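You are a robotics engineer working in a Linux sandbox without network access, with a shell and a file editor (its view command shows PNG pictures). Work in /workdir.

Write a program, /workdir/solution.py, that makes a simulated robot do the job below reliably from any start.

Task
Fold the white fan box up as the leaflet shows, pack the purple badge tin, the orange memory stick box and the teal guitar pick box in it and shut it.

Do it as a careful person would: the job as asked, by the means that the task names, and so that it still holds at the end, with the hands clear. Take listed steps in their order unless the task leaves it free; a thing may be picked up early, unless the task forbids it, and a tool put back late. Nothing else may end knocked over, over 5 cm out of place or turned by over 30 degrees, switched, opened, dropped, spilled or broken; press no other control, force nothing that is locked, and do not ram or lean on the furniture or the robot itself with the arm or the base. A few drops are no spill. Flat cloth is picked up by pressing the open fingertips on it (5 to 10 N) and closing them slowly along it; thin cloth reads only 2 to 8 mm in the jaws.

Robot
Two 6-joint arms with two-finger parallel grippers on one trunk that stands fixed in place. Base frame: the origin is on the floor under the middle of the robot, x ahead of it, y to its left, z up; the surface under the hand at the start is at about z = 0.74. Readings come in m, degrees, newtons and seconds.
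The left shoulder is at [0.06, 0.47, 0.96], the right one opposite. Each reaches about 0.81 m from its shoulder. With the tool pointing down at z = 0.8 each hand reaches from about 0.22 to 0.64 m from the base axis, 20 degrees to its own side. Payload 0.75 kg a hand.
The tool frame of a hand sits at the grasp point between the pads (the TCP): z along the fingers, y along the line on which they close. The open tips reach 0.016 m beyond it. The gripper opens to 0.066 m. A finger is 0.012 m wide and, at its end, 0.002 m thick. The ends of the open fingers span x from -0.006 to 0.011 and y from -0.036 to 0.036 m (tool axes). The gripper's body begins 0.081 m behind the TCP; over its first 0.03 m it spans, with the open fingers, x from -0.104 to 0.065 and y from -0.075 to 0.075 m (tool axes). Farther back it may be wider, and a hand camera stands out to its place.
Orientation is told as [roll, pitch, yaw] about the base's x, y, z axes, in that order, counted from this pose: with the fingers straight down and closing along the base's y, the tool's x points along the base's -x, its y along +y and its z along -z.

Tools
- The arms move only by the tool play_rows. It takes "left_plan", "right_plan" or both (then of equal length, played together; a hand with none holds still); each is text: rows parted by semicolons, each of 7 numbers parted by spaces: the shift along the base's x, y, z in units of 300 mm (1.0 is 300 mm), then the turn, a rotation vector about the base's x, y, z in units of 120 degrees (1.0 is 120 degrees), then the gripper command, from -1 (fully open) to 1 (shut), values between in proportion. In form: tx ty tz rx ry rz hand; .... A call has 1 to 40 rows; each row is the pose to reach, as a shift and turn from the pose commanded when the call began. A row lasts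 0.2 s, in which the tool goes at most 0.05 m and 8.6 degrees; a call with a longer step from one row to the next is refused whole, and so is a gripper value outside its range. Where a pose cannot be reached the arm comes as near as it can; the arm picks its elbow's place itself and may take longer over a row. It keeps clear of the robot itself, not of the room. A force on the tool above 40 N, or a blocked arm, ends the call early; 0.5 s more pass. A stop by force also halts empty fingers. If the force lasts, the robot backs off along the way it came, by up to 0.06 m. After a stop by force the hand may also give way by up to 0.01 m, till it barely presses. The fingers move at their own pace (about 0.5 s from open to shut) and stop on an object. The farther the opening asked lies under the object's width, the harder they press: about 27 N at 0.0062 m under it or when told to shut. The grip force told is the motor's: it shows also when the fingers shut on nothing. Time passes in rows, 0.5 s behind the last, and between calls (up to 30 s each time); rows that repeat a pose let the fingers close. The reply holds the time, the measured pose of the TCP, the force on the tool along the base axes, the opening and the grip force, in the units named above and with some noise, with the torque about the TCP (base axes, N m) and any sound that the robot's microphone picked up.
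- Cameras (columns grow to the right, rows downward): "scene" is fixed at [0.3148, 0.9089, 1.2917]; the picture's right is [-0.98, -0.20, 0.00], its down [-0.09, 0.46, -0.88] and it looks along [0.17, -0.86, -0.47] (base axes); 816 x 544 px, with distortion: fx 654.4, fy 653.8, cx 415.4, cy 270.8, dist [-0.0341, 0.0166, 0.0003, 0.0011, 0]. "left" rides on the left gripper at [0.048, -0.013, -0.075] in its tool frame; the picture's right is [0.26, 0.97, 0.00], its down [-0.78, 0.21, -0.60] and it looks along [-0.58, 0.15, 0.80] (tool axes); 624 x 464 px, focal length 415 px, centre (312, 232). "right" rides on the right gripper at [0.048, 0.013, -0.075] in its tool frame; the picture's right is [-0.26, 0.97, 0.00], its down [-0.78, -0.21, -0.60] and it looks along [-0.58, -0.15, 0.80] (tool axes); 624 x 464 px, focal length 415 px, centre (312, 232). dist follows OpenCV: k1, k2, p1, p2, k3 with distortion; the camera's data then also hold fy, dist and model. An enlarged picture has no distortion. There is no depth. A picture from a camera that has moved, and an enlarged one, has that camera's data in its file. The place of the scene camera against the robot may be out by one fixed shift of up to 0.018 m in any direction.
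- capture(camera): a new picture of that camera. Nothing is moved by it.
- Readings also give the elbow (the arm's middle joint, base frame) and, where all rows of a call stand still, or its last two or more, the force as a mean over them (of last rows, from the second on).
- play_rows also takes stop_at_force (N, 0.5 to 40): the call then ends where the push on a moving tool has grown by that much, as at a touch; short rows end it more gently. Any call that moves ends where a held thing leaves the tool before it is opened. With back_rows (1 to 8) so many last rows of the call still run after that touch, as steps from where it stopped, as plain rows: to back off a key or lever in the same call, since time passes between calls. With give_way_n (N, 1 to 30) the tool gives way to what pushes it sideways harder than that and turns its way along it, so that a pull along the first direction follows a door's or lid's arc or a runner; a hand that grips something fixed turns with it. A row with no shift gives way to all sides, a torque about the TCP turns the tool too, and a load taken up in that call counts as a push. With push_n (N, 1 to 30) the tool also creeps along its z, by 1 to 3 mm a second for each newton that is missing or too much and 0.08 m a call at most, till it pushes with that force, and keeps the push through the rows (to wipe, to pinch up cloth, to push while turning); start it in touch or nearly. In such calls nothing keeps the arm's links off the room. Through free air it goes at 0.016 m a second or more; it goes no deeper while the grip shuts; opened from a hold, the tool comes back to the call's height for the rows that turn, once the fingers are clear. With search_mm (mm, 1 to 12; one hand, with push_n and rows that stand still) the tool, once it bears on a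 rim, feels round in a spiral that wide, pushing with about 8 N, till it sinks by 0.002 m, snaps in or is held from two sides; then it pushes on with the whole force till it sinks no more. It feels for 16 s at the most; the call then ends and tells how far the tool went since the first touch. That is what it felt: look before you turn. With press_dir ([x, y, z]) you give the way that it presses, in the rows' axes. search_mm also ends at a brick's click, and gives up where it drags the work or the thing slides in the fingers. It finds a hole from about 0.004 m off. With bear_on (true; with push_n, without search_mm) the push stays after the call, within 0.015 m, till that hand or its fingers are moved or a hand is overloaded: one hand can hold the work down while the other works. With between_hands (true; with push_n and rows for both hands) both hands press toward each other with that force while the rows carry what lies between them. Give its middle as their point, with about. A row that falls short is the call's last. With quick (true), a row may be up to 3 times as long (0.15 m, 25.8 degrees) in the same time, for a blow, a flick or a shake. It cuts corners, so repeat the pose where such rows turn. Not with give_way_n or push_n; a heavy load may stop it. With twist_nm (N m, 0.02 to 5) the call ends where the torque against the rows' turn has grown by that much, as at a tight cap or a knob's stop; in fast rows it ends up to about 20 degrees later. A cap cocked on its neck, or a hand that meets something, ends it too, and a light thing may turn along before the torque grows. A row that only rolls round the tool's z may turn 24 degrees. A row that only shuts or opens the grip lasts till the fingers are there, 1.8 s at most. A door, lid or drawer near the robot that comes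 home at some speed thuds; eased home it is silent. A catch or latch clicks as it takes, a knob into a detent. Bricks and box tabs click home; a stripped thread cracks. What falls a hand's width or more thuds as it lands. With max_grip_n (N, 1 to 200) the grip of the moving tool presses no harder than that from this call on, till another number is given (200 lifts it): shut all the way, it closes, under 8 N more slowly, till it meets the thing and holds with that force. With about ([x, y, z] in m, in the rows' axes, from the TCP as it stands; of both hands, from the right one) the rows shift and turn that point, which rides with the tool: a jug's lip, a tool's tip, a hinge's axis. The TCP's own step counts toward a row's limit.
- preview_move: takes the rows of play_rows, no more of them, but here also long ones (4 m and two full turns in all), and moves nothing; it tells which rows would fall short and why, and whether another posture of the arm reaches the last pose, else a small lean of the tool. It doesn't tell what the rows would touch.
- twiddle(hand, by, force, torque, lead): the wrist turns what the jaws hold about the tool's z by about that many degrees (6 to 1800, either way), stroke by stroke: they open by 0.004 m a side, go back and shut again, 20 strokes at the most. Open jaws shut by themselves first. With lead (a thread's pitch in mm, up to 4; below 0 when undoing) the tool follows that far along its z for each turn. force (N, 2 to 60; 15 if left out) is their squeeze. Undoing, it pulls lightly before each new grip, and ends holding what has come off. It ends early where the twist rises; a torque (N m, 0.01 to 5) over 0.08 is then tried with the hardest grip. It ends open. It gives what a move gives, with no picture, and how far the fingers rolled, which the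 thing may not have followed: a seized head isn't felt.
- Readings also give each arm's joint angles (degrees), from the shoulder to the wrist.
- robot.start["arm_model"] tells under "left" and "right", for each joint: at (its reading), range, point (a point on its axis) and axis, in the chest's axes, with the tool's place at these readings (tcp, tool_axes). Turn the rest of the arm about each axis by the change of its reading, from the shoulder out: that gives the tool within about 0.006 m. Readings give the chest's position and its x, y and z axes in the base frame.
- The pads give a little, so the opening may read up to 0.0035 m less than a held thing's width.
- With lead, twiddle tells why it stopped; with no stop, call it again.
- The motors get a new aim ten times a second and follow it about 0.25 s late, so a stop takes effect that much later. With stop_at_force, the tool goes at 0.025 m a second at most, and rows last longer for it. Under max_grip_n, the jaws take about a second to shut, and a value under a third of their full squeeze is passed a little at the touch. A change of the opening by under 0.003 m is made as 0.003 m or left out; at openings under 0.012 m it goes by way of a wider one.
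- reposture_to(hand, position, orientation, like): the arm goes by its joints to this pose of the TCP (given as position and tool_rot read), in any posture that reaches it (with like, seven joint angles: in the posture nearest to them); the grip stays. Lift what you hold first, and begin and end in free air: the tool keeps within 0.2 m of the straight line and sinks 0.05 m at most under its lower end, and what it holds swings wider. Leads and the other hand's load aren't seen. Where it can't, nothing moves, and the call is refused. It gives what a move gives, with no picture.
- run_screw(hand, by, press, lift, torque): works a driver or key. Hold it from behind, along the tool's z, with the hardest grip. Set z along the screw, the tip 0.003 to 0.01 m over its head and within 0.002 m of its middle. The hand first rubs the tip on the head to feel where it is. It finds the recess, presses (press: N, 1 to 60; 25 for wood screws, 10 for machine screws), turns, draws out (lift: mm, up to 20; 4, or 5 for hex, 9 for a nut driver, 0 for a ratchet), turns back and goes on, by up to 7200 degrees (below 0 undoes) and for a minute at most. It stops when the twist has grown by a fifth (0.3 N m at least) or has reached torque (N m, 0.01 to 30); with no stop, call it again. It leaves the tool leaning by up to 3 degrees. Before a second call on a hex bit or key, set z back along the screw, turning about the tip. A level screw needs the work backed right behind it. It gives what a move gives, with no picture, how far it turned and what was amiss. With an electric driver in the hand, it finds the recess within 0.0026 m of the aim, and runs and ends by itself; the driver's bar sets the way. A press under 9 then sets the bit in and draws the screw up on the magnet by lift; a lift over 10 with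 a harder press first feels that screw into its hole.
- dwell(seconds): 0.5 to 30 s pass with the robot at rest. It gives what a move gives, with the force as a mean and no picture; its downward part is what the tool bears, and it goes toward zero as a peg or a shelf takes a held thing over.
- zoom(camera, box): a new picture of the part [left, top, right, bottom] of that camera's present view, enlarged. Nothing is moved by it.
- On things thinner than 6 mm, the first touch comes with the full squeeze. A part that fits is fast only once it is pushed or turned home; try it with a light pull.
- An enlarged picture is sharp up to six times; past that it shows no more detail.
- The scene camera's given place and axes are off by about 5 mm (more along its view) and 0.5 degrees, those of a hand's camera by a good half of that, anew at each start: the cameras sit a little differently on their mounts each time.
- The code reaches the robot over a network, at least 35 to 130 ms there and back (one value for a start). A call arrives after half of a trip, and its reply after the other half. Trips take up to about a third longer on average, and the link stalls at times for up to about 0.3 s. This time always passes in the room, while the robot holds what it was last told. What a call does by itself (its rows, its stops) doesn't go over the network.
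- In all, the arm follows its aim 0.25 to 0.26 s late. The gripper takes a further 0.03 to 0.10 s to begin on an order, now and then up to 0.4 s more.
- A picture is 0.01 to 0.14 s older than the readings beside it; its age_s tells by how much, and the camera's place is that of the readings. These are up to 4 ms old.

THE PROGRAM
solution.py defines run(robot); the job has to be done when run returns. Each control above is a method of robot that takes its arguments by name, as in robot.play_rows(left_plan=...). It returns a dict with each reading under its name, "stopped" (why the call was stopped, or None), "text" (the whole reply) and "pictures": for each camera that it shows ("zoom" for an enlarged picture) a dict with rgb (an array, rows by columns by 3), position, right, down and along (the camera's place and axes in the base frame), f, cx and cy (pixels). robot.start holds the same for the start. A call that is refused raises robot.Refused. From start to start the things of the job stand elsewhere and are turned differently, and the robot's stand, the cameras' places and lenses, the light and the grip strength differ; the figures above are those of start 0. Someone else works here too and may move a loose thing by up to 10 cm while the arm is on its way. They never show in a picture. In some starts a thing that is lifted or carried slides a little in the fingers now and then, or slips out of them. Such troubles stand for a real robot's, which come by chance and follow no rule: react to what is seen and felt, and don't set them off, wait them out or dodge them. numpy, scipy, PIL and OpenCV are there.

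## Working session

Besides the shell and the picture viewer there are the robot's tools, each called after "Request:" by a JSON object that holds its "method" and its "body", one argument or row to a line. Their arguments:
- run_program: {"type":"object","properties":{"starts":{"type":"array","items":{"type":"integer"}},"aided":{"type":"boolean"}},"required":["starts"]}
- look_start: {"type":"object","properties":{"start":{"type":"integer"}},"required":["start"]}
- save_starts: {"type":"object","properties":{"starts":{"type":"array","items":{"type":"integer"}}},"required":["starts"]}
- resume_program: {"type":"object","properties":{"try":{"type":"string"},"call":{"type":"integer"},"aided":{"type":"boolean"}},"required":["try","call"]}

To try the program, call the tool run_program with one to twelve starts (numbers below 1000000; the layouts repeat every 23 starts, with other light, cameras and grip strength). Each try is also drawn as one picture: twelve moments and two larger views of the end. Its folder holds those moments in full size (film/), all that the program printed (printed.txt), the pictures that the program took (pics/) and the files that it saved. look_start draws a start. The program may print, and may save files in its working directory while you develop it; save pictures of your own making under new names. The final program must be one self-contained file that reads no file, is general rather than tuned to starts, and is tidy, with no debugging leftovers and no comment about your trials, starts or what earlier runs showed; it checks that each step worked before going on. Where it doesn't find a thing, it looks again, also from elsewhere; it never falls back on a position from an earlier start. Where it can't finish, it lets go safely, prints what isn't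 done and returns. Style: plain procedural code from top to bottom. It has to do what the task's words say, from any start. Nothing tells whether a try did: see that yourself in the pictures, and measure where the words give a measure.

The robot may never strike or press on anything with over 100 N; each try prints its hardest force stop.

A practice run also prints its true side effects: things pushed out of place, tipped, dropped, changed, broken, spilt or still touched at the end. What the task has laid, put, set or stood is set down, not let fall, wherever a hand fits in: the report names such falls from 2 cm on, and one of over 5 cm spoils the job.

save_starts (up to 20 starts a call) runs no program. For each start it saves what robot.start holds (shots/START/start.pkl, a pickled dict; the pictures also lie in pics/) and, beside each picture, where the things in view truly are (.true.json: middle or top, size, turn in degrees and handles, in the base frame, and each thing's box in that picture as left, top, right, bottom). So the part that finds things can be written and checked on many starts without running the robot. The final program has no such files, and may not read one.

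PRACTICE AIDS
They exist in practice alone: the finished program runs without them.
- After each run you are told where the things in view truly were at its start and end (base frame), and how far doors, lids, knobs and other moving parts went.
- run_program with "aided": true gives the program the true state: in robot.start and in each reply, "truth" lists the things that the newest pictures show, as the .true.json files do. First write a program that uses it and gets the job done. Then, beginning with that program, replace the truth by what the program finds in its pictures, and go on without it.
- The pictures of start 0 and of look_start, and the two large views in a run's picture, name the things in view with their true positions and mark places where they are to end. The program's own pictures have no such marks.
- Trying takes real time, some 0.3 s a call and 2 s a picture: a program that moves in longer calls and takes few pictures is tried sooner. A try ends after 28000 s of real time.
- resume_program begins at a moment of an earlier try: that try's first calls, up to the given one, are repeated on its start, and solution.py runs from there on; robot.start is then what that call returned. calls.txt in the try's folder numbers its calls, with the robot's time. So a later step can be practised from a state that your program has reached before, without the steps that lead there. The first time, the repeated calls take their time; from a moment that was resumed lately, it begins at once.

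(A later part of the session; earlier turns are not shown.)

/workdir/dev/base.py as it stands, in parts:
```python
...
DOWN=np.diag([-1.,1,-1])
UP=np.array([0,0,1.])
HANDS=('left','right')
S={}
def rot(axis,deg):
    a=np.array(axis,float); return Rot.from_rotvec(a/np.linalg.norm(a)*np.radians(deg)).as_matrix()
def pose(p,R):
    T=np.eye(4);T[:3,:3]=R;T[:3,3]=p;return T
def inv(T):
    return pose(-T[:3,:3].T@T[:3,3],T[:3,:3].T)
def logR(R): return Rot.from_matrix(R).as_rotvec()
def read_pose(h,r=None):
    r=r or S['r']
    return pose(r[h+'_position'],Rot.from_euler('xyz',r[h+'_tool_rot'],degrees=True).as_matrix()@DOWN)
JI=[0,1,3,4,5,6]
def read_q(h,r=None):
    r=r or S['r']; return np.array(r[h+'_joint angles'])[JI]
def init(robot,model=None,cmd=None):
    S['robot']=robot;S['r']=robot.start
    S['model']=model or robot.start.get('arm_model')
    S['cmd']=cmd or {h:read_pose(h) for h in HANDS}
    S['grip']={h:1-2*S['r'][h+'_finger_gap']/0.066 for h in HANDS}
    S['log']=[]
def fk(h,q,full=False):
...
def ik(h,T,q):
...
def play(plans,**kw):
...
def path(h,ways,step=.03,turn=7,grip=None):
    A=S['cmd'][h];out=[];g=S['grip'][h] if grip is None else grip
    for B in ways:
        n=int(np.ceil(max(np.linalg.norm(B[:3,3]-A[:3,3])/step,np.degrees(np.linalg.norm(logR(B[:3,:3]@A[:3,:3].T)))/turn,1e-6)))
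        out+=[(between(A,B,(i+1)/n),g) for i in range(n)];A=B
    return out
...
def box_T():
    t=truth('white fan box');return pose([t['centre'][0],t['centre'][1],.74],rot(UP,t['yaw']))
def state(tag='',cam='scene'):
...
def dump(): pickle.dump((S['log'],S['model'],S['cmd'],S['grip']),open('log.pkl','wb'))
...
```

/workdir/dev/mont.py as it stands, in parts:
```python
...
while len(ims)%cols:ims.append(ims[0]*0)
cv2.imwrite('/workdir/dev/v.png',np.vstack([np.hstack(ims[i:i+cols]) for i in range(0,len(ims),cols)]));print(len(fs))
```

```bash
cd /workdir; cat > dev/card.py <<'EOF'
# ---------------------------------------------------------------- the box as a model
# Box frame: origin on the table under the middle of the floor panel, u to the box's right,
# v towards the lid, z up. Outlines are those of the flat blank, in mm.
THICK = 0.003
DIM = dict(side=131.7, sv=66.3, eu0=88.3, eu1=130.2, fe=123.0, fc=103.0, ec=120.0, be=116.5, bc=97.0,
           wall=86.3, top=84.5, iw=82.0, iv=162.8, lid=84.5, lv=242.5, wu=120.5, w0=120.5, w1=160.0, w2=220.0,
           w3=234.0, wa=123.0, wb=93.0, wc=131.0, wd=103.0, t0=78.5, t1=66.5, tv=278.5)


def make_panels(d):
    """name: (parent, hinge point, hinge axis, outline, indices of the outline's creased sides)"""
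    def both(pts):
        return pts + [(-u, v) for u, v in pts[::-1]]
    panels = {
        'floor': (None, (0, 0), (1, 0), both([(86.5, -69), (86.5, 69)]), (0, 1, 2, 3)),
        'front': ('floor', (0, -69), (-1, 0), both([(d['wall'], -114), (d['wall'], -69)]), (1, 3)),
        'top': ('front', (0, -114), (-1, 0), both([(d['top'], -121), (d['top'], -114)]), (1, 3)),
        'inner': ('top', (0, -121), (-1, 0), both([(d['iw'], -d['iv']), (d['top'], -121)]), (1,)),
        'back': ('floor', (0, 69), (1, 0), both([(d['wall'], 69), (d['wall'], 114.2)]), (1, 3)),
        'lid': ('back', (0, 114.2), (1, 0), both([(d['lid'], 114.2), (d['lid'], d['lv'])]), (0, 1, 2, 3)),
        'tuck': ('lid', (0, d['lv']), (1, 0), both([(d['t0'], d['lv']), (d['t1'], d['tv'])]), (3,))}
    for name, s in (('L', -1), ('R', 1)):
        def flip(pts):
            return [(s * u, v) for u, v in pts]
        panels['side' + name] = ('floor', (s * 86.5, 0), (0, -s), flip(
            [(86.5, -d['sv']), (d['side'], -d['sv']), (d['side'], d['sv']), (86.5, d['sv'])]), (0, 2, 3))
        panels['front_ear' + name] = ('side' + name, (0, -65.8), (-1, 0), flip(
            [(d['eu0'], -d['fe']), (d['ec'], -d['fe']), (d['eu1'], -d['fc']), (d['eu1'], -65.8), (d['eu0'], -65.8)]), (3,))
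        panels['back_ear' + name] = ('side' + name, (0, 65.8), (1, 0), flip(
            [(d['eu0'], d['be']), (d['ec'], d['be']), (d['eu1'], d['bc']), (d['eu1'], 65.8), (d['eu0'], 65.8)]), (3,))
        panels['wing' + name] = ('lid', (s * 82.3, 0), (0, -s), flip(
            [(d['lid'], d['w0']), (d['wb'], d['wa']), (d['wd'], d['wc']), (d['wu'], d['w1']), (d['wu'], d['w2']),
             (d['lid'], d['w3'])]), (5,))
    return panels


PANELS = make_panels(DIM)


def panel_poses(angles):
    """Pose of every panel (flat coordinates to box frame) for these crease angles."""
    out = {}
    for name, (parent, point, axis, _, _) in PANELS.items():
        p = np.r_[np.array(point) / 1000, THICK / 2]
        R = rot(np.r_[axis, 0], angles.get(name, 0.0))
        out[name] = (out[parent] if parent else np.eye(4)) @ pose(p - R @ p, R)
    return out


def prism(outline):
    """Half-spaces (n, c) with n.x <= c of a panel: its cut sides, then its upper and lower face."""
    a = np.array(outline, float) / 1000
    e = np.roll(a, -1, 0) - a
    n = np.column_stack([e[:, 1], -e[:, 0]]) / np.linalg.norm(e, axis=1)[:, None]
    n *= np.sign(((a - a.mean(0)) * n).sum(1))[:, None]
    return (np.vstack([np.column_stack([n, 0 * n[:, 0]]), UP, -UP]), np.r_[(n * a).sum(1), THICK, 0.0])


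def cast(eye, rays, normals, offsets):
    """Where rays enter a convex body: distance (inf for a miss) and index of the face."""
    along = rays @ normals.T
    with np.errstate(divide='ignore', invalid='ignore'):
        t = (offsets - normals @ eye) / along
    enter = np.where(along < 0, t, -np.inf)
    near, far = enter.max(1), np.where(along > 0, t, np.inf).min(1)
    return np.where((near < far) & (near > 0), near, np.inf), enter.argmax(1)


def finger_points(gap, s):
    """Corners of one finger in the tool frame; s is the side it is on."""
    rings = ((.016, .0065, 0, .002), (-.034, .025, .004, .024), (-.049, .030, .006, .028), (-.085, .022, .007, .028))
    return np.array([(x * w + .002 * s, s * (gap / 2 + y), z) for z, w, y0, y1 in rings for x in (-1, 1) for y in (y0, y1)])


def camera_pose(pic):
    return pose(pic['position'], Rot.from_matrix(np.column_stack([pic['right'], pic['down'], pic['along']])).as_matrix())


def project(pic, C, X):
    """Pixels and depths of points X for a camera at pose C."""
    q = (X - C[:3, 3]) @ C[:3, :3]
    z = np.maximum(q[:, 2], 1e-4)
    return np.column_stack([q[:, 0] / z * pic['f'] + pic['cx'], q[:, 1] / z * pic['f'] + pic['cy']]), q[:, 2]


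def pixel_rays(pic, C, px):
    return np.column_stack([(px[:, 0] - pic['cx']) / pic['f'], (px[:, 1] - pic['cy']) / pic['f'], np.ones(len(px))]) @ C[:3, :3].T


def edge_samples(spacing=.004):
    """Points along the panels' rims on both faces: panel, point, direction, side index, face height."""
    out = []
    for i, (_, _, _, outline, _) in enumerate(PANELS.values()):
        a = np.array(outline, float) / 1000
        for k in range(len(a)):
            e = a[(k + 1) % len(a)] - a[k]
            n = max(1, int(np.linalg.norm(e) / spacing))
            for t in (np.arange(n) + .5) / n:
                out += [np.r_[i, a[k] + e * t, z, e / np.linalg.norm(e), 0, k] for z in (0, THICK)]
    return np.array(out)


def what_is_seen(poses, eye, rays):
    """For each ray the depth, the panel hit (-1: none) and whether it is hit on a cut side."""
    depth, panel, cut = np.full(len(rays), np.inf), np.full(len(rays), -1), np.zeros(len(rays), bool)
    for i, (name, (_, _, _, outline, creases)) in enumerate(PANELS.items()):
        T = poses[name]
        t, face = cast(T[:3, :3].T @ (eye - T[:3, 3]), rays @ T[:3, :3], *prism(outline))
        nearer = t < depth
        depth[nearer], panel[nearer] = t[nearer], i
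        cut[nearer] = ((face < len(outline)) & ~np.isin(face, creases))[nearer]
    return depth, panel, cut


def visible_edges(pic, C, angles, samples):
    """The model's rim points that show as card against a cut edge (kind 0) or against the table (kind 1)."""
    poses = panel_poses(angles)
    T = np.array(list(poses.values()))[samples[:, 0].astype(int)]
    X = np.einsum('nij,nj->ni', T[:, :3, :3], samples[:, 1:4]) + T[:, :3, 3]
    px, z = project(pic, C, X)
    tangent = project(pic, C, X + 1e-4 * np.einsum('nij,nj->ni', T[:, :3, :3], samples[:, 4:7]))[0] - px
    normal = tangent[:, ::-1] * [1, -1] / (np.linalg.norm(tangent, axis=1)[:, None] + 1e-12)
    h, w = pic['rgb'].shape[:2]
    keep = (z > .02) & (px[:, 0] > 3) & (px[:, 0] < w - 4) & (px[:, 1] > 3) & (px[:, 1] < h - 4)
    samples, X, px, z, normal = samples[keep], X[keep], px[keep], z[keep], normal[keep]
    da, pa, ca = what_is_seen(poses, C[:3, 3], pixel_rays(pic, C, px + 1.3 * normal))
    db, pb, cb = what_is_seen(poses, C[:3, 3], pixel_rays(pic, C, px - 1.3 * normal))
    white_a, white_b = (pa >= 0) & ~ca, (pb >= 0) & ~cb
    own = ((pa == samples[:, 0]) | (pb == samples[:, 0])) & (np.minimum(da, db) > z - .004)
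    edge = what_is_seen(poses, C[:3, 3], pixel_rays(pic, C, px))[0] > z - .0012
    keep = own & edge & (white_a != white_b)
    normal[white_a] *= -1
    kind = np.where(ca | cb, 0, 1)
    return samples[keep], normal[keep], kind[keep]


def channels(pic):
    """Log brightness and greenness of a picture, kept with it."""
    if 'channels' not in pic:
        rgb = cv2.GaussianBlur(pic['rgb'].astype(np.float32), (0, 0), .7)
        pic['channels'] = np.log(rgb.mean(2) + 25), np.log(rgb[..., 1] + 12) - np.log(rgb[..., 0] + 12)
    return pic['channels']


def profiles(image, px, normal, reach):
    s = np.arange(-reach, reach + .01, .5)
    at = (px[:, None] + s[None, :, None] * normal[:, None]).astype(np.float32)
    return cv2.remap(image, at[..., 0], at[..., 1], cv2.INTER_LINEAR, borderMode=cv2.BORDER_REPLICATE), s


def edge_response(pic, px, normal, kind, reach):
    """How much each place along the normals looks like the expected edge (0 to about 1)."""
    light, green = channels(pic)
    l, s = profiles(light, px, normal, reach + 2)
    g, _ = profiles(green, px, normal, reach + 2)
    hidden, _ = profiles(pic['hidden'], px, normal, reach + 2)
    dark, greener = l[:, :-8] - l[:, 8:], g[:, 8:] - g[:, :-8]
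    fine = np.where(kind[:, None] == 0, l[:, 3:-5] - l[:, 5:-3], (g[:, 5:-3] - g[:, 3:-5]) * 2 + .5 * (l[:, 3:-5] - l[:, 5:-3]))
    strength = np.where(kind[:, None] == 0, dark / .7, np.maximum(greener / .2, (dark - .5) / .7))
    strength = np.clip(strength, 0, 1) * (hidden[:, 4:-4] < .01) * np.clip((pic['table_green'] - g[:, :-8]) / .1, 0, 1)
    return strength, fine, s[4:-4]


def find_edges(pic, px, normal, kind, reach):
    """Offset along each normal of the best edge nearby, and its strength."""
    strength, fine, s = edge_response(pic, px, normal, kind, reach)
    peak = np.zeros(fine.shape, bool)
    peak[:, 1:-1] = (fine[:, 1:-1] >= fine[:, :-2]) & (fine[:, 1:-1] > fine[:, 2:])
    score = strength * peak * np.exp(-.5 * (s / (.8 * reach)) ** 2) * np.sqrt(np.clip(fine / .3, 0, 1))
    k = np.clip(score.argmax(1), 1, len(s) - 2)
    i = np.arange(len(k))
    a, b, c = fine[i, k - 1], fine[i, k], fine[i, k + 1]
    return s[k] + .25 * np.clip((a - c) / np.minimum(a - 2 * b + c, -1e-6), -1, 1), strength[i, k] * (score[i, k] > .05)


def model_points(samples, angles):
    T = np.array(list(panel_poses(angles).values()))[samples[:, 0].astype(int)]
    return np.einsum('nij,nj->ni', T[:, :3, :3], samples[:, 1:4]) + T[:, :3, 3]
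EOF
cat > dev/ba.py <<'EOF'
import sys
exec(open('/workdir/dev/base.py').read());exec(open('/workdir/dev/card.py').read())
from scipy.optimize import least_squares
def prep(pic,tool,gap):
    C=inv(tool)@camera_pose(pic);m=np.zeros(pic['rgb'].shape[:2],np.uint8)
    for s in (-1,1):
        P=finger_points(gap,s);P=P[P[:,2]>-.06]
        px,z=project(pic,C,P);cv2.fillConvexPoly(m,cv2.convexHull(np.clip(px,-3000,3000).astype(np.int32)),1)
    dark=(cv2.GaussianBlur(pic['rgb'].max(2),(0,0),1)<75).astype('u1')
    dark=cv2.morphologyEx(dark,cv2.MORPH_OPEN,np.ones((15,15),'u1'))&cv2.dilate(m,np.ones((61,61),'u1'))
    pic['hidden']=cv2.dilate(m|dark,np.ones((15,15),'u1')).astype('f4');pic['table_green']=.15
def delta(x,c): 
    R=Rot.from_rotvec(x[3:6]).as_matrix();return pose(c-R@c+x[:3],R)
SAM=edge_samples()
def fit(pic,C,reaches=(50,40,30,20,12,8,5,3,3)):
    for reach in reaches:
        sm,n,kind=visible_edges(pic,C,{},SAM);X=model_points(sm,{});px,_=project(pic,C,X)
        if len(px)<10:return C,None
        d,w=find_edges(pic,px,n,kind,reach);tgt=px+d[:,None]*n;ok=w>.4
        if ok.sum()<10:return C,None
        c=C[:3,3]
        f=lambda x:np.r_[((project(pic,delta(x,c)@C,X[ok])[0]-tgt[ok])*n[ok]).sum(1),x[:3]/.01*reach/4,x[3:]/.05*reach/4]
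        r=least_squares(f,np.zeros(6),loss='cauchy',f_scale=reach/5,x_scale=[.01]*3+[.05]*3);C=delta(r.x,c)@C
    return C,(sm[ok],n[ok],tgt[ok],kind[ok],r.fun[:-6],len(ok))
def draw(pic,C,angles={},res=None):
    im=pic['rgb'][...,::-1].copy();im[pic['hidden']>0]//=2
    sm,n,kind=visible_edges(pic,C,angles,SAM);px,_=project(pic,C,model_points(sm,angles))
    for p,k in zip(px,kind):cv2.circle(im,tuple((p*16).astype(int)),20,(0,0,255) if k else (255,255,0),-1,cv2.LINE_AA,4)
    return im
if __name__=='__main__':
    out=[];ims=[]
    for run,N in (('007_start13',45),('007_start19',15)):
        SH,m=pickle.load(open(f'/workdir/runs/{run}/shots.pkl','rb'))
        for i,(h,p,r,c,t) in enumerate(SH[:N]):
            if h!='left':continue
            b=[x for x in SH[0][4] if x['name']=='white fan box'][0];B=pose(b['centre'][:2]+[.74],rot(UP,b['yaw']))
            tool=read_pose(h,r);prep(p,tool,r[h+'_finger_gap'])
            C0=inv(B)@camera_pose(p);C,res=fit(p,C0)
            if res is None:print(i,'fail');continue
            tl=inv(camera_pose(p))@tool@pose([0,0,.016],np.eye(3));e=(C@tl)[:3,3]-(C0@tl)[:3,3]
            print(run,i,len(res[0]),res[5],'rms %.2f'%np.median(np.abs(res[4])),'tip',(e*1000).round(1),'rot',np.degrees(logR(C[:3,:3]@C0[:3,:3].T)).round(2),read_q(h,r))
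            out.append((run,i,C,C0,res,{k:p[k] for k in ('f','cx','cy')},r,tl,B,m));ims.append(draw(p,C))
    pickle.dump(out,open('/workdir/dev/fits.pkl','wb'))
    ims=[cv2.resize(i,None,fx=.75,fy=.75,interpolation=cv2.INTER_AREA) for i in ims[:36:4]]
    cv2.imwrite('/workdir/dev/v.png',np.vstack([np.hstack(ims[i:i+3]) for i in (0,3,6)]))
EOF
time python3 dev/ba.py
```

```text
007_start13 0 238 295 rms 0.34 tip [ 1.2 -4.2 -3.7] rot [ 1.29  0.28 -2.24] [38.9 15.5 79.9  0.1 85.5 38.7]
007_start13 2 126 239 rms 0.23 tip [ 1.1  4.8 -6.6] rot [ 0.69 -0.41 -3.23] [ 25.7   5.  125.1  11.4  40.7 -61.7]
007_start13 3 202 297 rms 0.38 tip [ 4.1 -2.3 -4.2] rot [-0.04  1.   -2.16] [ 67.8  24.8 109.3 -42.4  66.4  16.8]
007_start13 4 76 172 rms 0.26 tip [-2.6  3.9 -6.4] rot [ 1.13 -1.28 -2.37] [ 20.8  30.6  93.   28.3  72.6 -80.3]
007_start13 5 159 209 rms 0.37 tip [-1.  -1.4 -0.8] rot [-0.33  0.37 -3.59] [ 44.8  30.5 101.  -42.3  51.2  14.1]
007_start13 6 214 291 rms 0.34 tip [ 0.4 -4.4 -2.8] rot [ 1.68  0.78 -1.83] [  2.3  12.9 118.5  37.2  59.3 -31.7]
007_start13 7 112 219 rms 0.12 tip [ 2.7  0.7 -2.6] rot [ 0.8   0.37 -2.38] [ 22.8  13.3 115.2  13.4  63.9 -81.1]
007_start13 8 139 214 rms 0.37 tip [ 4.1 -0.5  0.6] rot [-1.01  1.95 -1.89] [ 29.5  35.3  79.7 -21.6  72.  -52.1]
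007_start13 9 110 186 rms 0.25 tip [-1.7 -6.5  0. ] rot [ 0.19 -0.61 -2.63] [ 53.7  50.3  49.1 -19.3  99.7  -8.1]
007_start13 10 60 146 rms 0.30 tip [-3.2  6.   0.4] rot [-1.21 -0.36 -2.89] [ 49.1  40.3  77.4 -21.   86.7 -39.8]
007_start13 11 157 234 rms 0.25 tip [-0.5 -3.1 -7.3] rot [ 0.96 -0.28 -2.09] [ 36.5  43.3  60.9  22.8  95.3 109.2]
007_start13 12 176 286 rms 0.38 tip [ 1.5 -4.1 -3.7] rot [ 1.66  0.32 -1.34] [ 5.3 39.7 78.2 34.7 83.3 -1.1]
007_start13 13 163 285 rms 0.44 tip [12.6  5.2 -4.6] rot [-2.57  4.02 -1.4 ] [ 42.7  29.   85.2 -18.1  93.9 -57.8]
007_start13 14 98 173 rms 0.28 tip [-6.8 -3.1 -8. ] rot [ 1.39 -3.39 -1.45] [ 33.   47.8  58.7  13.4 104.7 -44.1]
007_start13 15 197 278 rms 0.34 tip [ 2.4 -9.   2.2] rot [ 0.21  0.16 -2.92] [ 55.7  36.1  81.2 -15.4  60.1  76.2]
007_start13 16 127 197 rms 0.30 tip [ 6.3  4.  -2.9] rot [-0.96  1.13 -1.29] [ 50.3  24.1 101.5  -2.2  74.9  52.5]
007_start13 17 131 185 rms 0.39 tip [ 27.   -3.6 -15.6] rot [ 2.17 11.01 -2.58] [ 14.8  10.  110.7  24.2  73.4  23.9]
007_start13 18 64 171 rms 0.29 tip [ -3.4 -12.    8.9] rot [6.39 1.78 1.42] [ 48.4  32.5  89.4  -4.   67.2 -26.9]
007_start13 19 196 282 rms 0.43 tip [ 1.3 -4.2 -4.9] rot [ 1.43 -0.03 -2.33] [27.1 31.9 71.3  4.8 83.1 -8.1]
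007_start13 20 266 340 rms 0.39 tip [ 0.4  1.1 -3.3] rot [-0.46  0.48 -2.77] [ 71.1  19.1 121.5 -32.6  66.5  58.1]
007_start13 21 106 160 rms 0.24 tip [2.4 3.3 7.6] rot [ 1.86  0.01 -2.68] [ 31.8  40.4  78.7 -12.2  98.7 -80.5]
007_start13 22 79 214 rms 0.26 tip [ 7.6  3.1 15.9] rot [-3.08  4.19 -3.6 ] [ 51.3  34.7  70.8 -19.4  87.9 -37.5]
007_start13 23 142 210 rms 0.45 tip [ 3.  -3.2 -2.9] rot [ 0.35  0.88 -2.08] [ 35.8  39.4  67.7 -16.9  93.9 -12.9]
007_start13 24 88 134 rms 0.25 tip [-5.7 -2.1 -2.2] rot [ 1.94 -1.21 -1.66] [ 32.4  17.  100.7  12.5  73.2 -80.4]
007_start13 25 115 169 rms 0.44 tip [-4.7 -1.7 -1.2] rot [-0.29 -1.69 -2.95] [ 32.1  57.3  29.7   6.1 111.4 -23.6]
007_start13 26 93 170 rms 0.23 tip [  3.4  -1.8 -13. ] rot [ 1.13  2.7  -2.06] [30.8 31.9 84.8 16.6 68.7 94.4]
007_start13 27 158 264 rms 0.28 tip [ 2.2 -3.7 -3.4] rot [ 1.57  0.34 -2.11] [ 16.8  33.3  76.3  16.3  76.2 -19. ]
007_start13 28 76 182 rms 0.30 tip [ 5.1 -5.5 -1.5] rot [ 0.84  0.67 -2.08] [ 38.3  25.3 104.7   1.1  50.2  38.4]
007_start13 29 47 149 rms 0.24 tip [ 8.4 -5.4 -0.3] rot [ 0.57  0.89 -1.39] [ 38.3  27.5 105.6   1.   45.6  38.5]
007_start13 30 24 117 rms 0.20 tip [ 2.7 -2.5 -1.1] rot [ 0.77 -1.   -2.34] [ 38.3  29.9 105.9   1.   42.9  38.5]
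007_start13 31 21 91 rms 0.12 tip [ 0.7  3.4 -4.1] rot [ 0.19 -0.02 -2.11] [ 38.3  30.7 106.    1.   42.   38.5]
007_start13 32 11 57 rms 0.08 tip [-0.5 -2.1 -4.5] rot [-1.39 -0.92 -0.16] [ 38.3  31.5 106.1   1.   41.3  38.5]
33 fail
34 fail
007_start13 35 10 30 rms 0.16 tip [-2.6 -2.8 -5.2] rot [-1.78 -1.06 -0.  ] [ 38.3  31.9 106.1   0.8  40.7  39. ]
36 fail
37 fail
007_start13 38 16 63 rms 0.10 tip [ 1.7 -1.6 -2.7] rot [-1.1  -0.48 -0.75] [ 38.3  31.1 106.1   0.9  43.   38.5]
007_start13 39 38 118 rms 0.18 tip [  8.6 -10.    2.3] rot [ 0.05  0.82 -1.83] [ 38.3  29.2 106.1   0.8  45.1  38.5]
007_start13 40 152 294 rms 0.34 tip [ 2.  -4.  -3.3] rot [ 1.23  0.48 -2.44] [38.3 17.1 98.9  0.7 64.6 38.9]
007_start13 41 90 294 rms 0.13 tip [ 1.2 -2.8 -3.1] rot [ 1.08  0.26 -2.27] [38.3 17.  98.9  0.7 64.6 38.9]
007_start13 42 73 291 rms 0.12 tip [ 1.7 -0.3 -3.4] rot [ 0.83  0.39 -2.22] [38.3 17.  98.9  0.7 64.6 38.9]
007_start13 43 59 293 rms 0.08 tip [ 0.7 -0.3 -3.5] rot [ 0.87  0.14 -2.51] [38.3 17.  98.9  0.7 64.6 38.9]
007_start13 44 48 291 rms 0.08 tip [ 1.2  5.4 -3.4] rot [ 0.91  0.21 -2.58] [38.3 17.  98.8  0.6 64.9 39.1]
007_start19 0 177 296 rms 0.26 tip [-2.9  7.8 -1.8] rot [ 3.03  3.31 -2.21] [52.6 20.3 78.5  0.  82.2 52.4]
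007_start19 2 115 236 rms 0.21 tip [ 1.9  7.1 -7.4] rot [ 1.7   1.67 -4.88] [ 47.9   9.7 119.    4.4  40.3 -34.4]
007_start19 3 166 243 rms 0.28 tip [ 5.6  5.8 10.3] rot [ 2.83  1.48 -3.45] [ 78.4  39.5  81.9 -35.1  81.8  15.2]
007_start19 4 70 174 rms 0.13 tip [-7.6 -8.3 -6.8] rot [ 3.61  1.19 -1.4 ] [ 36.2  34.4  85.9  31.6  69.1 -66.7]
007_start19 5 113 195 rms 0.22 tip [-2.6 -3.8 -9.1] rot [ 1.33  2.47 -2.1 ] [ 29.2  66.5  30.   21.9 110.  -66.1]
007_start19 6 142 170 rms 0.30 tip [3.5 7.5 6.7] rot [ 2.57  2.17 -3.92] [ 58.6  37.   88.3 -36.4  63.   19. ]
007_start19 7 228 302 rms 0.34 tip [-1.3 -5.4 -7. ] rot [ 1.39  2.59 -4.47] [ 24.5   6.3 127.3  43.3  46.7 -17.8]
007_start19 8 99 194 rms 0.17 tip [ 0.8  4.7 -4. ] rot [ 1.51  2.48 -4.22] [ 44.9  17.  108.9  17.1  61.6 -61. ]
007_start19 9 140 205 rms 0.31 tip [5.9 7.6 6. ] rot [ 0.14  4.88 -2.33] [ 43.7  36.6  77.5 -18.9  77.5 -39.9]
007_start19 10 64 148 rms 0.28 tip [-2.  13.5  2.5] rot [ 1.64  0.5  -2.57] [ 61.4  54.4  48.3 -16.6 103.6 -33.8]
007_start19 11 124 227 rms 0.31 tip [-14.5   0.6 -13.6] rot [ 0.88  5.69 -0.93] [ 59.8  66.8  18.1 -13.6 121.8 -19.5]
007_start19 12 145 200 rms 0.16 tip [ 8.5 -7.  -2.2] rot [ 1.29  3.18 -4.59] [ 33.4  16.6 128.5 -12.2   3.8 -68.2]
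007_start19 13 113 231 rms 0.31 tip [3.3 0.7 1.2] rot [ 0.62  3.89 -5.11] [  34.6   11.9  125.    36.5   29.1 -174.7]
007_start19 14 119 154 rms 0.22 tip [  8.4 -17.9  -6. ] rot [ 2.    0.85 -4.  ] [  35.6   27.3  114.4   72.9   24.7 -169.9]
real	0m15.198s
user	0m14.265s
sys	0m0.611s
```

View /workdir/dev/v.png

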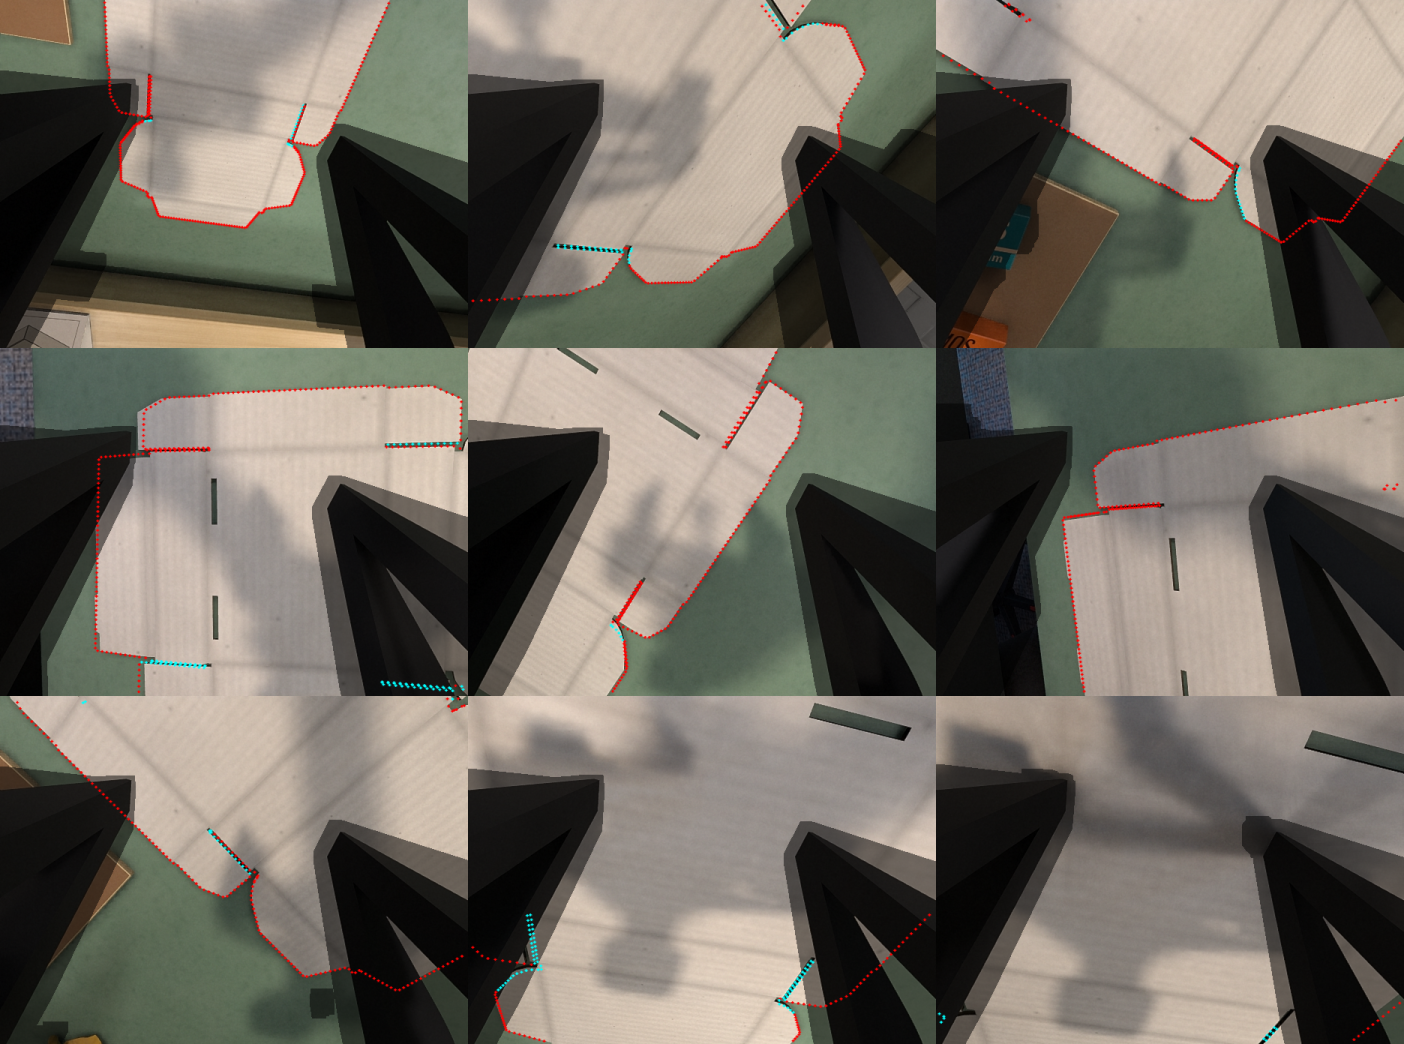

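```bash
cd /workdir; cat > dev/ba2.py <<'EOF'
__name__='x'
exec(open('/workdir/dev/ba.py').read())
import scipy.sparse as sp
def X6(x):return pose(x[:3],Rot.from_rotvec(x[3:6]).as_matrix())
def grav(h,q):
    T,J,pt=fk(h,q,True);ax=J[3:].T
    ms=[(1,.8,(pt[1]+pt[2])/2),(2,.6,(pt[2]+pt[4])/2),(4,.9,pt[4]+.08*T[:3,2]),(5,.1,pt[4]+.09*T[:3,2]-.07*T[:3,0])]
    return np.array([sum(np.cross(c-pt[j],[0,0,-9.81*m])@ax[j] for k,m,c in ms if k>=j) for j in range(6)])
views=[]
for k,(run,N) in enumerate((('007_start13',41),('007_start19',24))):
    SH,m=pickle.load(open(f'/workdir/runs/{run}/shots.pkl','rb'));S['model']=m
    b=[x for x in SH[0][4] if x['name']=='white fan box'][0];B=pose(b['centre'][:2]+[.74],rot(UP,b['yaw']))
    for i,(h,p,r,c,t) in enumerate(SH[:N]):
        if h!='left' or 29<i<40:continue
        tool=read_pose(h,r);prep(p,tool,r[h+'_finger_gap']);q=read_q(h,r)
        views.append(dict(k=k,i=i,p=p,tool=tool,J=fk(h,q,True)[1],g=grav(h,q),M=inv(tool)@camera_pose(p),B=B,q=q))
keys=[k for k in DIM if k not in('side',)]
NP=6+6+6+3
def cam(v,a,e):
    dq=a[:6]+a[6:12]*v['g'];tw=v['J']@dq+e
    T=pose(v['tool'][:3,3]+tw[:3],Rot.from_rotvec(tw[3:]).as_matrix()@v['tool'][:3,:3])
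    return inv(v['B']@pose([a[18],a[19],0],rot(UP,np.degrees(a[20])+1e-9)))@T@v['M']@X6(a[12:18])
sa=np.r_[[.03]*6,[.001,.003,.003,.01,.01,.01],[.003]*3,[.005]*3,.0005,.0005,.006]
se=np.r_[[.0015]*3,[.005]*3]
A=np.zeros((2,NP));E=np.zeros((len(views),6));D=np.array([DIM[k] for k in keys]);D0=D.copy()
def pts(sm,t,D):
    P=make_panels({**DIM,**dict(zip(keys,D))});O=np.zeros((len(P),7,2))
    for i,v in enumerate(P.values()):o=np.array(v[3]);O[i,:len(o)+1]=np.vstack([o,o[:1]])/1000
    i=sm[:,0].astype(int);k=sm[:,7].astype(int)
    return O[i,k],O[i,k+1]
for reach in (40,30,20,14,10,8,6,5,4,3,3):
    PANELS=make_panels({**DIM,**dict(zip(keys,D))});SAM=edge_samples()
    n=2*NP+len(D)+E.size;H=np.zeros((n,n));g=np.zeros(n);rs=[]
    pri=np.r_[sa,sa,[1.5 if reach<12 else .05]*len(D),np.tile(se,len(views))];x=np.r_[A.ravel(),D-D0,E.ravel()]
    for j,v in enumerate(views):
        C=cam(v,A[v['k']],E[j]);p=v['p']
        sm,nr,kind=visible_edges(p,C,{},SAM);X=model_points(sm,{});px,_=project(p,C,X)
        if len(px)<5:continue
        d,w=find_edges(p,px,nr,kind,reach);ok=w>.4;sm,nr,d,X,px=sm[ok],nr[ok],d[ok],X[ok],px[ok]
        a,b=pts(sm,0,D);t=(np.linalg.norm(sm[:,1:3]-a,axis=1)/np.linalg.norm(b-a,axis=1))[:,None]
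        def f(z):
            a,b=pts(sm,0,z[NP:NP+len(D)]);XX=np.column_stack([a+(b-a)*t,sm[:,3]])
            return ((project(p,cam(v,z[:NP],z[-6:]),XX)[0]-px)*nr).sum(1)
        z=np.r_[A[v['k']],D,E[j]];J=np.array([(f(z+1e-5*e)-f(z))/1e-5 for e in np.eye(len(z))]).T
        idx=np.r_[v['k']*NP+np.arange(NP),2*NP+np.arange(len(D)),2*NP+len(D)+6*j+np.arange(6)]
        s=reach/4;W=1/(1+(d/s)**2)/s**2/4
        H[np.ix_(idx,idx)]+=J.T@(J*W[:,None]);g[idx]+=J.T@(W*d);rs.append(d);v['n']=len(d);v['rms']=np.median(abs(d))
    dx=np.linalg.solve(H+np.diag(1/pri**2),g-x/pri**2)
    A+=dx[:2*NP].reshape(2,NP);D+=dx[2*NP:2*NP+len(D)];E+=dx[2*NP+len(D):].reshape(-1,6)
    rs=np.concatenate(rs);print(reach,len(rs),np.median(abs(rs)))
print({k:round(float(d),1) for k,d in zip(keys,D)})
for a in A:print('off',np.degrees(a[:6]).round(2),'flex deg/Nm',np.degrees(a[6:12]).round(2),'cam',(a[12:15]*1000).round(1),np.degrees(a[15:18]).round(2),a[18:])
for v,e in zip(views,E):print(v['k'],v['i'],v['n'],'%.2f'%v['rms'],(e[:3]*1000).round(1),np.degrees(e[3:]).round(2),'dq',np.degrees(np.linalg.solve(v['J'],e)).round(1),v['g'].round(1))
ims=[draw(v['p'],cam(v,A[v['k']],e)) for v,e in list(zip(views,E))[3:30:4]]
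cv2.imwrite('/workdir/dev/v.png',np.vstack([np.hstack(ims[i:i+3]) for i in (0,3)]))
EOF
time python3 dev/ba2.py
```

```text
40 7102 8.267815351486206
30 7068 1.7994749695062637
20 7099 1.0117566706612706
14 7114 0.690813921391964
10 7110 0.5999798588454723
8 7182 0.2732594683766365
6 7094 0.25183477252721786
5 7125 0.21576263010501862
4 7115 0.1985059380531311
3 7038 0.17811810970306396
3 7011 0.1560191512107849
{'sv': 66.4, 'eu0': 89.5, 'eu1': 129.8, 'fe': 124.6, 'fc': 104.2, 'ec': 119.8, 'be': 118.1, 'bc': 98.0, 'wall': 86.9, 'top': 83.9, 'iw': 81.0, 'iv': 164.3, 'lid': 82.8, 'lv': 242.3, 'wu': 119.2, 'w0': 119.9, 'w1': 159.7, 'w2': 221.0, 'w3': 235.1, 'wa': 122.4, 'wb': 91.8, 'wc': 133.2, 'wd': 103.8, 't0': 77.4, 't1': 65.7, 'tv': 278.7}
off [ 0.47 -0.38  0.27 -0.69 -0.72 -1.74] flex deg/Nm [ 0.    0.04  0.02  0.17 -0.07 -0.02] cam [-0.4 -1.6  2.3] [-0.07  0.03  0.1 ] [ 0.0004  0.0006 -0.0018]
off [ 0.97  0.57 -0.43 -3.71  0.96 -1.02] flex deg/Nm [ 0.   -0.03  0.03 -0.21  0.    0.04] cam [1.6 3.4 4.5] [0.07 0.01 0.02] [-0.0008 -0.0004 -0.0036]
0 0 241 0.11 [-0.6 -0.2  0.3] [ 0.01 -0.02 -0.01] dq [ 0.1 -0.1  0.1 -0.   0.   0.1] [ 0.   6.5  3.8  0.   0.  -0. ]
0 2 136 0.22 [ 0.4 -0.5 -0. ] [ 0.04 -0.03  0.03] dq [ 0.1  0.1 -0.1 -0.1  0.   0.2] [ 0.   4.8  3.1 -0.1  0.2 -0. ]
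0 3 211 0.14 [-0.7 -0.  -0.2] [ 0.16 -0.05 -0.03] dq [ 0.1  0.1 -0.  -0.   0.2  0.1] [ 0.   6.2  2.7  0.4 -0.3 -0. ]
0 4 70 0.13 [ 0.4 -0.1 -0.2] [-0.03 -0.18 -0.05] dq [ 0.   0.   0.  -0.  -0.2 -0.1] [ 0.   7.   3.  -0.3 -0.2  0. ]
0 5 172 0.19 [-0.2  0.3  0.1] [ 0.01 -0.03  0.08] dq [ 0.  -0.   0.1 -0.   0.   0.1] [ 0.   7.   3.   0.3 -0.1 -0. ]
0 6 210 0.10 [0.9 0.9 0.5] [-0.08 -0.11 -0.06] dq [-0.2  0.  -0.2  0.   0.1 -0.2] [ 0.   5.3  2.9 -0.3 -0.2  0. ]
0 7 128 0.15 [ 0.2 -0.9  0.3] [0.14 0.04 0.1 ] dq [ 0.2  0.1 -0.2 -0.1  0.1  0.4] [ 0.   5.3  2.9 -0.2 -0.2  0. ]
0 8 156 0.28 [-0.2  0.4  0.1] [-0.03  0.    0.05] dq [-0.  -0.1  0.1  0.  -0.   0. ] [ 0.   7.8  3.4  0.2 -0.1 -0. ]
0 9 113 0.16 [-0.3  0.2 -0.6] [ 0.08  0.01 -0.04] dq [ 0.  -0.   0.2 -0.  -0.1  0. ] [ 0.   8.9  3.6  0.3 -0.2 -0. ]
0 10 62 0.20 [-0.1  0.2 -0.2] [ 0.06 -0.02  0.02] dq [ 0.   0.   0.1 -0.  -0.   0.1] [ 0.   7.8  3.1  0.2 -0.3  0. ]
0 11 177 0.23 [-1.1  0.6  0.4] [-0.16 -0.19 -0.02] dq [ 0.  -0.5  0.8 -0.  -0.5 -0.2] [ 0.   8.3  3.4 -0.2 -0.3 -0. ]
0 12 201 0.16 [0.1 0.6 0.9] [-0.17 -0.14  0.01] dq [-0.1 -0.1  0.1  0.1  0.  -0.2] [ 0.   7.9  3.2 -0.4 -0.2  0. ]
0 13 192 0.25 [-0.4 -0.5 -0.7] [0.11 0.01 0.08] dq [ 0.1  0.2 -0.1  0.   0.1  0.2] [ 0.   7.   3.2  0.2 -0.3  0. ]
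0 14 89 0.10 [-0.1  0.4 -0.3] [ 0.06 -0.06 -0.11] dq [ 0.  -0.1  0.1 -0.1 -0.1 -0.1] [ 0.   8.5  3.3 -0.2 -0.4  0. ]
0 15 189 0.14 [-0.6  0.2 -0.5] [ 0.05 -0.04 -0.01] dq [ 0.1 -0.   0.2 -0.1 -0.1  0.1] [ 0.   7.9  3.5  0.2  0.  -0. ]
0 16 145 0.22 [-0.3 -0.2 -0.1] [-0.04 -0.08  0.12] dq [ 0.  -0.   0.1  0.  -0.1  0.2] [ 0.   6.3  2.9  0.1 -0.2 -0. ]
0 17 156 0.12 [ 0.9  0.3 -0.2] [ 0.04 -0.08  0.04] dq [-0.1  0.1 -0.1 -0.1 -0.  -0. ] [ 0.   5.4  3.2 -0.2 -0.2  0. ]
0 18 54 0.08 [ 0.2  0.1 -0.2] [0.02 0.02 0.04] dq [-0.  0. -0.  0.  0.  0.] [ 0.   7.3  3.2  0.  -0.1  0. ]
0 19 196 0.15 [-0.6 -0.2  0.3] [-0.   -0.03 -0.13] dq [ 0.1 -0.1  0.2 -0.  -0.  -0.1] [ 0.   7.8  3.7 -0.1 -0.   0. ]
0 20 284 0.12 [-0.6 -0.1 -0.8] [ 0.2  -0.14  0.06] dq [ 0.2  0.2 -0.1 -0.1  0.1  0.3] [ 0.   5.2  2.2  0.3 -0.4 -0. ]
0 21 120 0.13 [ 0.4 -0.2 -0. ] [ 0.04 -0.12  0.09] dq [ 0.   0.  -0.1 -0.   0.   0.1] [ 0.   7.6  2.9  0.1 -0.5  0. ]
0 22 77 0.14 [-0.5  0.1 -0.3] [ 0.03  0.05 -0.03] dq [ 0.  -0.   0.1  0.  -0.   0. ] [ 0.   7.9  3.6  0.2 -0.1 -0. ]
0 23 142 0.15 [-0.3  0.   0.4] [ 0.02 -0.01  0.05] dq [ 0.  -0.1  0.1 -0.   0.   0.1] [ 0.   8.1  3.4  0.2 -0.2 -0. ]
0 24 89 0.15 [ 0.1 -0.1  0.3] [ 0.01 -0.06 -0.  ] dq [ 0. -0. -0. -0.  0.  0.] [ 0.   6.1  3.3 -0.2 -0.1  0. ]
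0 25 117 0.11 [-1.6  0.1 -0. ] [ 0.03 -0.08 -0.07] dq [ 0.1 -0.9  1.8 -0.1 -0.9 -0.1] [ 0.   9.2  3.6 -0.1 -0.2  0. ]
0 26 106 0.22 [-0.1  1.2 -1.8] [ 0.12 -0.16 -0.02] dq [-0.  -0.   0.4 -0.2 -0.4 -0.1] [ 0.   7.4  3.3 -0.1 -0.1 -0. ]
0 27 163 0.15 [0.  0.1 0.5] [-0.15 -0.08 -0.02] dq [-0.1 -0.1  0.1  0.1 -0.1 -0.1] [ 0.   7.8  3.6 -0.2 -0.   0. ]
0 28 76 0.16 [-0.1  0.3 -0.5] [-0.01 -0.07  0.05] dq [-0.  -0.   0.1 -0.  -0.2  0.1] [0.  6.6 3.  0.  0.1 0. ]
0 29 47 0.28 [-0.1  0.2 -0.1] [0.02 0.   0.05] dq [-0.  -0.   0.  -0.  -0.   0.1] [0.  6.6 2.9 0.  0.1 0. ]
0 40 151 0.10 [-0.1  0.2  0.2] [-0.02 -0.05  0.03] dq [-0.  -0.1  0.1 -0.  -0.1  0. ] [0.  6.3 3.5 0.  0.  0. ]
1 0 181 0.12 [ 1.1 -0.3  0.4] [ 0.17  0.03 -0.04] dq [-0.   0.3 -0.5 -0.1  0.4 -0.1] [ 0.   6.9  3.8  0.1  0.  -0. ]
1 2 122 0.23 [-0.3  0.3 -0. ] [ 0.08 -0.1   0.01] dq [ 0.1 -0.1  0.1 -0.2 -0.1  0.2] [ 0.   5.3  3.2 -0.1  0.2 -0. ]
1 3 158 0.16 [0.8 0.1 0.4] [0.08 0.03 0.02] dq [-0.1  0.  -0.1 -0.   0.1 -0.2] [ 0.   7.7  3.1  0.4 -0.3 -0. ]
1 4 67 0.14 [ 0.9 -0.1  0.1] [ 0.   -0.18  0.02] dq [-0.   0.  -0.1 -0.1 -0.1  0. ] [ 0.   7.6  3.3 -0.4 -0.1  0. ]
1 5 117 0.20 [-0.9  0.1 -1.1] [0.14 0.4  0.16] dq [-0.   0.2 -0.1  0.2  0.2  0.3] [ 0.   9.3  3.5 -0.3 -0.3  0. ]
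1 6 143 0.15 [ 0.2 -0.6  0.2] [0.11 0.07 0.02] dq [ 0.   0.1 -0.3  0.1  0.3 -0.2] [ 0.   7.6  3.2  0.3 -0.1 -0. ]
1 7 231 0.12 [ 0.2 -2.   0.2] [ 0.31 -0.17 -0.07] dq [ 0.5  0.  -0.3 -0.5 -0.2  0.8] [ 0.   4.8  2.9 -0.3 -0.1  0. ]
1 8 108 0.20 [0.3 0.4 1. ] [-0.02 -0.02  0.07] dq [-0.1 -0.2 -0.  -0.   0.1  0. ] [ 0.   5.9  3.1 -0.2 -0.1  0. ]
1 9 149 0.19 [-0.6 -0.2  1.2] [-0.1   0.09 -0.04] dq [ 0.  -0.2  0.   0.1  0.1 -0.1] [ 0.   7.8  3.4  0.2 -0.1 -0. ]
1 10 59 0.11 [ 0.3 -0.7  1.1] [-0.17  0.01  0.03] dq [-0.   0.  -0.3  0.1  0.1 -0.1] [ 0.   8.9  3.4  0.2 -0.3  0. ]
1 11 0 nan [0. 0. 0.] [0. 0. 0.] dq [-0.  0.  0.  0. -0.  0.] [ 0.   9.4  3.5  0.1 -0.3 -0. ]
1 12 158 0.15 [ 0.3  0.8 -0.5] [ 0.13  0.04 -0.17] dq [-0.2  0.1 -0.   1.6  0.  -2. ] [ 0.   5.4  2.6 -0.   0.4 -0. ]
1 13 128 0.27 [1.1 0.5 0.2] [0.16 0.04 0.  ] dq [-0.1  0.1 -0.2 -0.5  0.2  0.4] [ 0.   5.2  2.8 -0.2  0.  -0. ]
1 14 122 0.20 [ 0.1  0.1 -0.7] [ 0.08 -0.01 -0.05] dq [ 0.   0.1 -0.  -0.  -0.  -0. ] [ 0.   6.5  2.7 -0.2 -0.2 -0. ]
1 15 135 0.20 [ 0.1  0.6 -0.8] [ 0.12  0.06 -0.04] dq [-0.1  0.1  0.  -0.4  0.   0.3] [ 0.   6.5  2.7 -0.1 -0.2 -0. ]
1 16 97 0.29 [1.  0.6 0.2] [-0.03 -0.06  0.13] dq [-0.2 -0.  -0.  -0.  -0.  -0. ] [ 0.   4.8  2.4 -0.2 -0.1 -0. ]
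1 17 113 0.17 [ 0.2 -2.4 -0.4] [ 0.06 -0.05 -0.1 ] dq [ 0.5  0.1 -0.   0.3 -0.3  0. ] [ 0.   4.2  2.2 -0.4 -0.5 -0. ]
1 18 131 0.27 [ 0.4 -0.3  1.3] [ 0.04 -0.04  0.24] dq [-0.  -0.2  0.   0.1 -0.   0.3] [ 0.   6.8  2.4 -0.4 -0.5 -0. ]
1 19 96 0.11 [-0.7 -1.8  0. ] [ 0.1   0.08 -0.04] dq [ 0.3 -0.1  0.2  0.  -0.2  0.2] [ 0.   6.6  3.  -0.5 -0.4 -0. ]
1 20 57 0.10 [ 0.1  0.3 -0.2] [0.04 0.06 0.07] dq [-0.1  0.1 -0.  -0.   0.   0. ] [ 0.   1.8  2.5 -0.1  0.1 -0. ]
1 21 9 0.06 [ 0.4 -1.1  0.9] [-0.17  0.02  0.12] dq [ 0.  -0.  -0.1  0.2  0.2  0.1] [ 0.   6.6  2.2 -0.2 -0.7 -0. ]
1 22 147 0.25 [ 0.1  0.2 -0.2] [0.03 0.05 0.05] dq [-0.  0. -0. -0.  0.  0.] [ 0.   5.6  3.3 -0.3 -0.1 -0. ]
1 23 213 0.12 [-0.4 -1.2 -0.3] [ 0.04  0.01 -0.02] dq [ 0.2  0.   0.  -0.1 -0.1  0.3] [ 0.   4.8  3.2 -0.2  0.  -0. ]
numpy/_core/fromnumeric.py:3860: RuntimeWarning: Mean of empty slice.
  return _methods._mean(a, axis=axis, dtype=dtype,
numpy/_core/_methods.py:144: RuntimeWarning: invalid value encountered in scalar divide
  ret = ret.dtype.type(ret / rcount)

real	0m24.065s
user	0m32.885s
sys	0m0.443s
```

```bash
cd /workdir; python3 - <<'EOF'
import re
s=open('dev/card.py').read()
a=s.index('DIM = ');b=s.index('def make_panels')
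s=s[:a]+"DIM = {'side':131.7,'sv': 66.4, 'eu0': 89.5, 'eu1': 129.8, 'fe': 124.6, 'fc': 104.2, 'ec': 119.8, 'be': 118.1, 'bc': 98.0, 'wall': 86.9, 'top': 83.9, 'iw': 81.0, 'iv': 164.3, 'lid': 82.8, 'lv': 242.3, 'wu': 119.2, 'w0': 119.9, 'w1': 159.7, 'w2': 221.0, 'w3': 235.1, 'wa': 122.4, 'wb': 91.8, 'wc': 133.2, 'wd': 103.8, 't0': 77.4, 't1': 65.7, 'tv': 278.7}\n\n\n"+s[b:]
open('dev/card.py','w').write(s)
EOF
cat > dev/e4.py <<'EOF'
def run(robot):
    init(robot);rs=np.random.RandomState(1);out=[]
    for k,(x,y,z,tilt) in enumerate(((.3,.3,.9,0),(.45,.2,.88,0),(.55,.2,.9,.5),(.25,.2,.9,.6),(.3,.35,.95,-.6))):
        Q={}
        P={h:pose([x,s*y,z],rot([0,-1,0] if k!=3 else [s,0,0],np.degrees(tilt)+1e-6)@DOWN) for h,s in (('left',1),('right',-1))}
        play({h:path(h,[P[h]],.045,8) for h in HANDS})
        for h in HANDS:Q[h]=ik(h,P[h],read_q(h))[0]
        for i in range(6):
            d=rs.choice([-1,1],6)*3 if i%2==0 else -d
            n=(3,6,12)[i//2]
            q0={h:read_q(h) for h in HANDS}
            play({h:[(fk(h,Q[h]+d*(j+1)/n),-1) for j in range(n)] for h in HANDS})
            r1=S['r'];S['r']=robot.dwell(seconds=.5)
            for h in HANDS:
                Q[h]=Q[h]+d;out.append((h,k,n,d,Q[h].copy(),q0[h],read_q(h,r1),read_q(h),read_pose(h),S['r'][h+'_mean force'],S['r'][h+'_wrist_torque']))
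    pickle.dump((out,S['model']),open('fr.pkl','wb'))
EOF
cat dev/base.py dev/e4.py > solution.py
```

```text
(no output)
```

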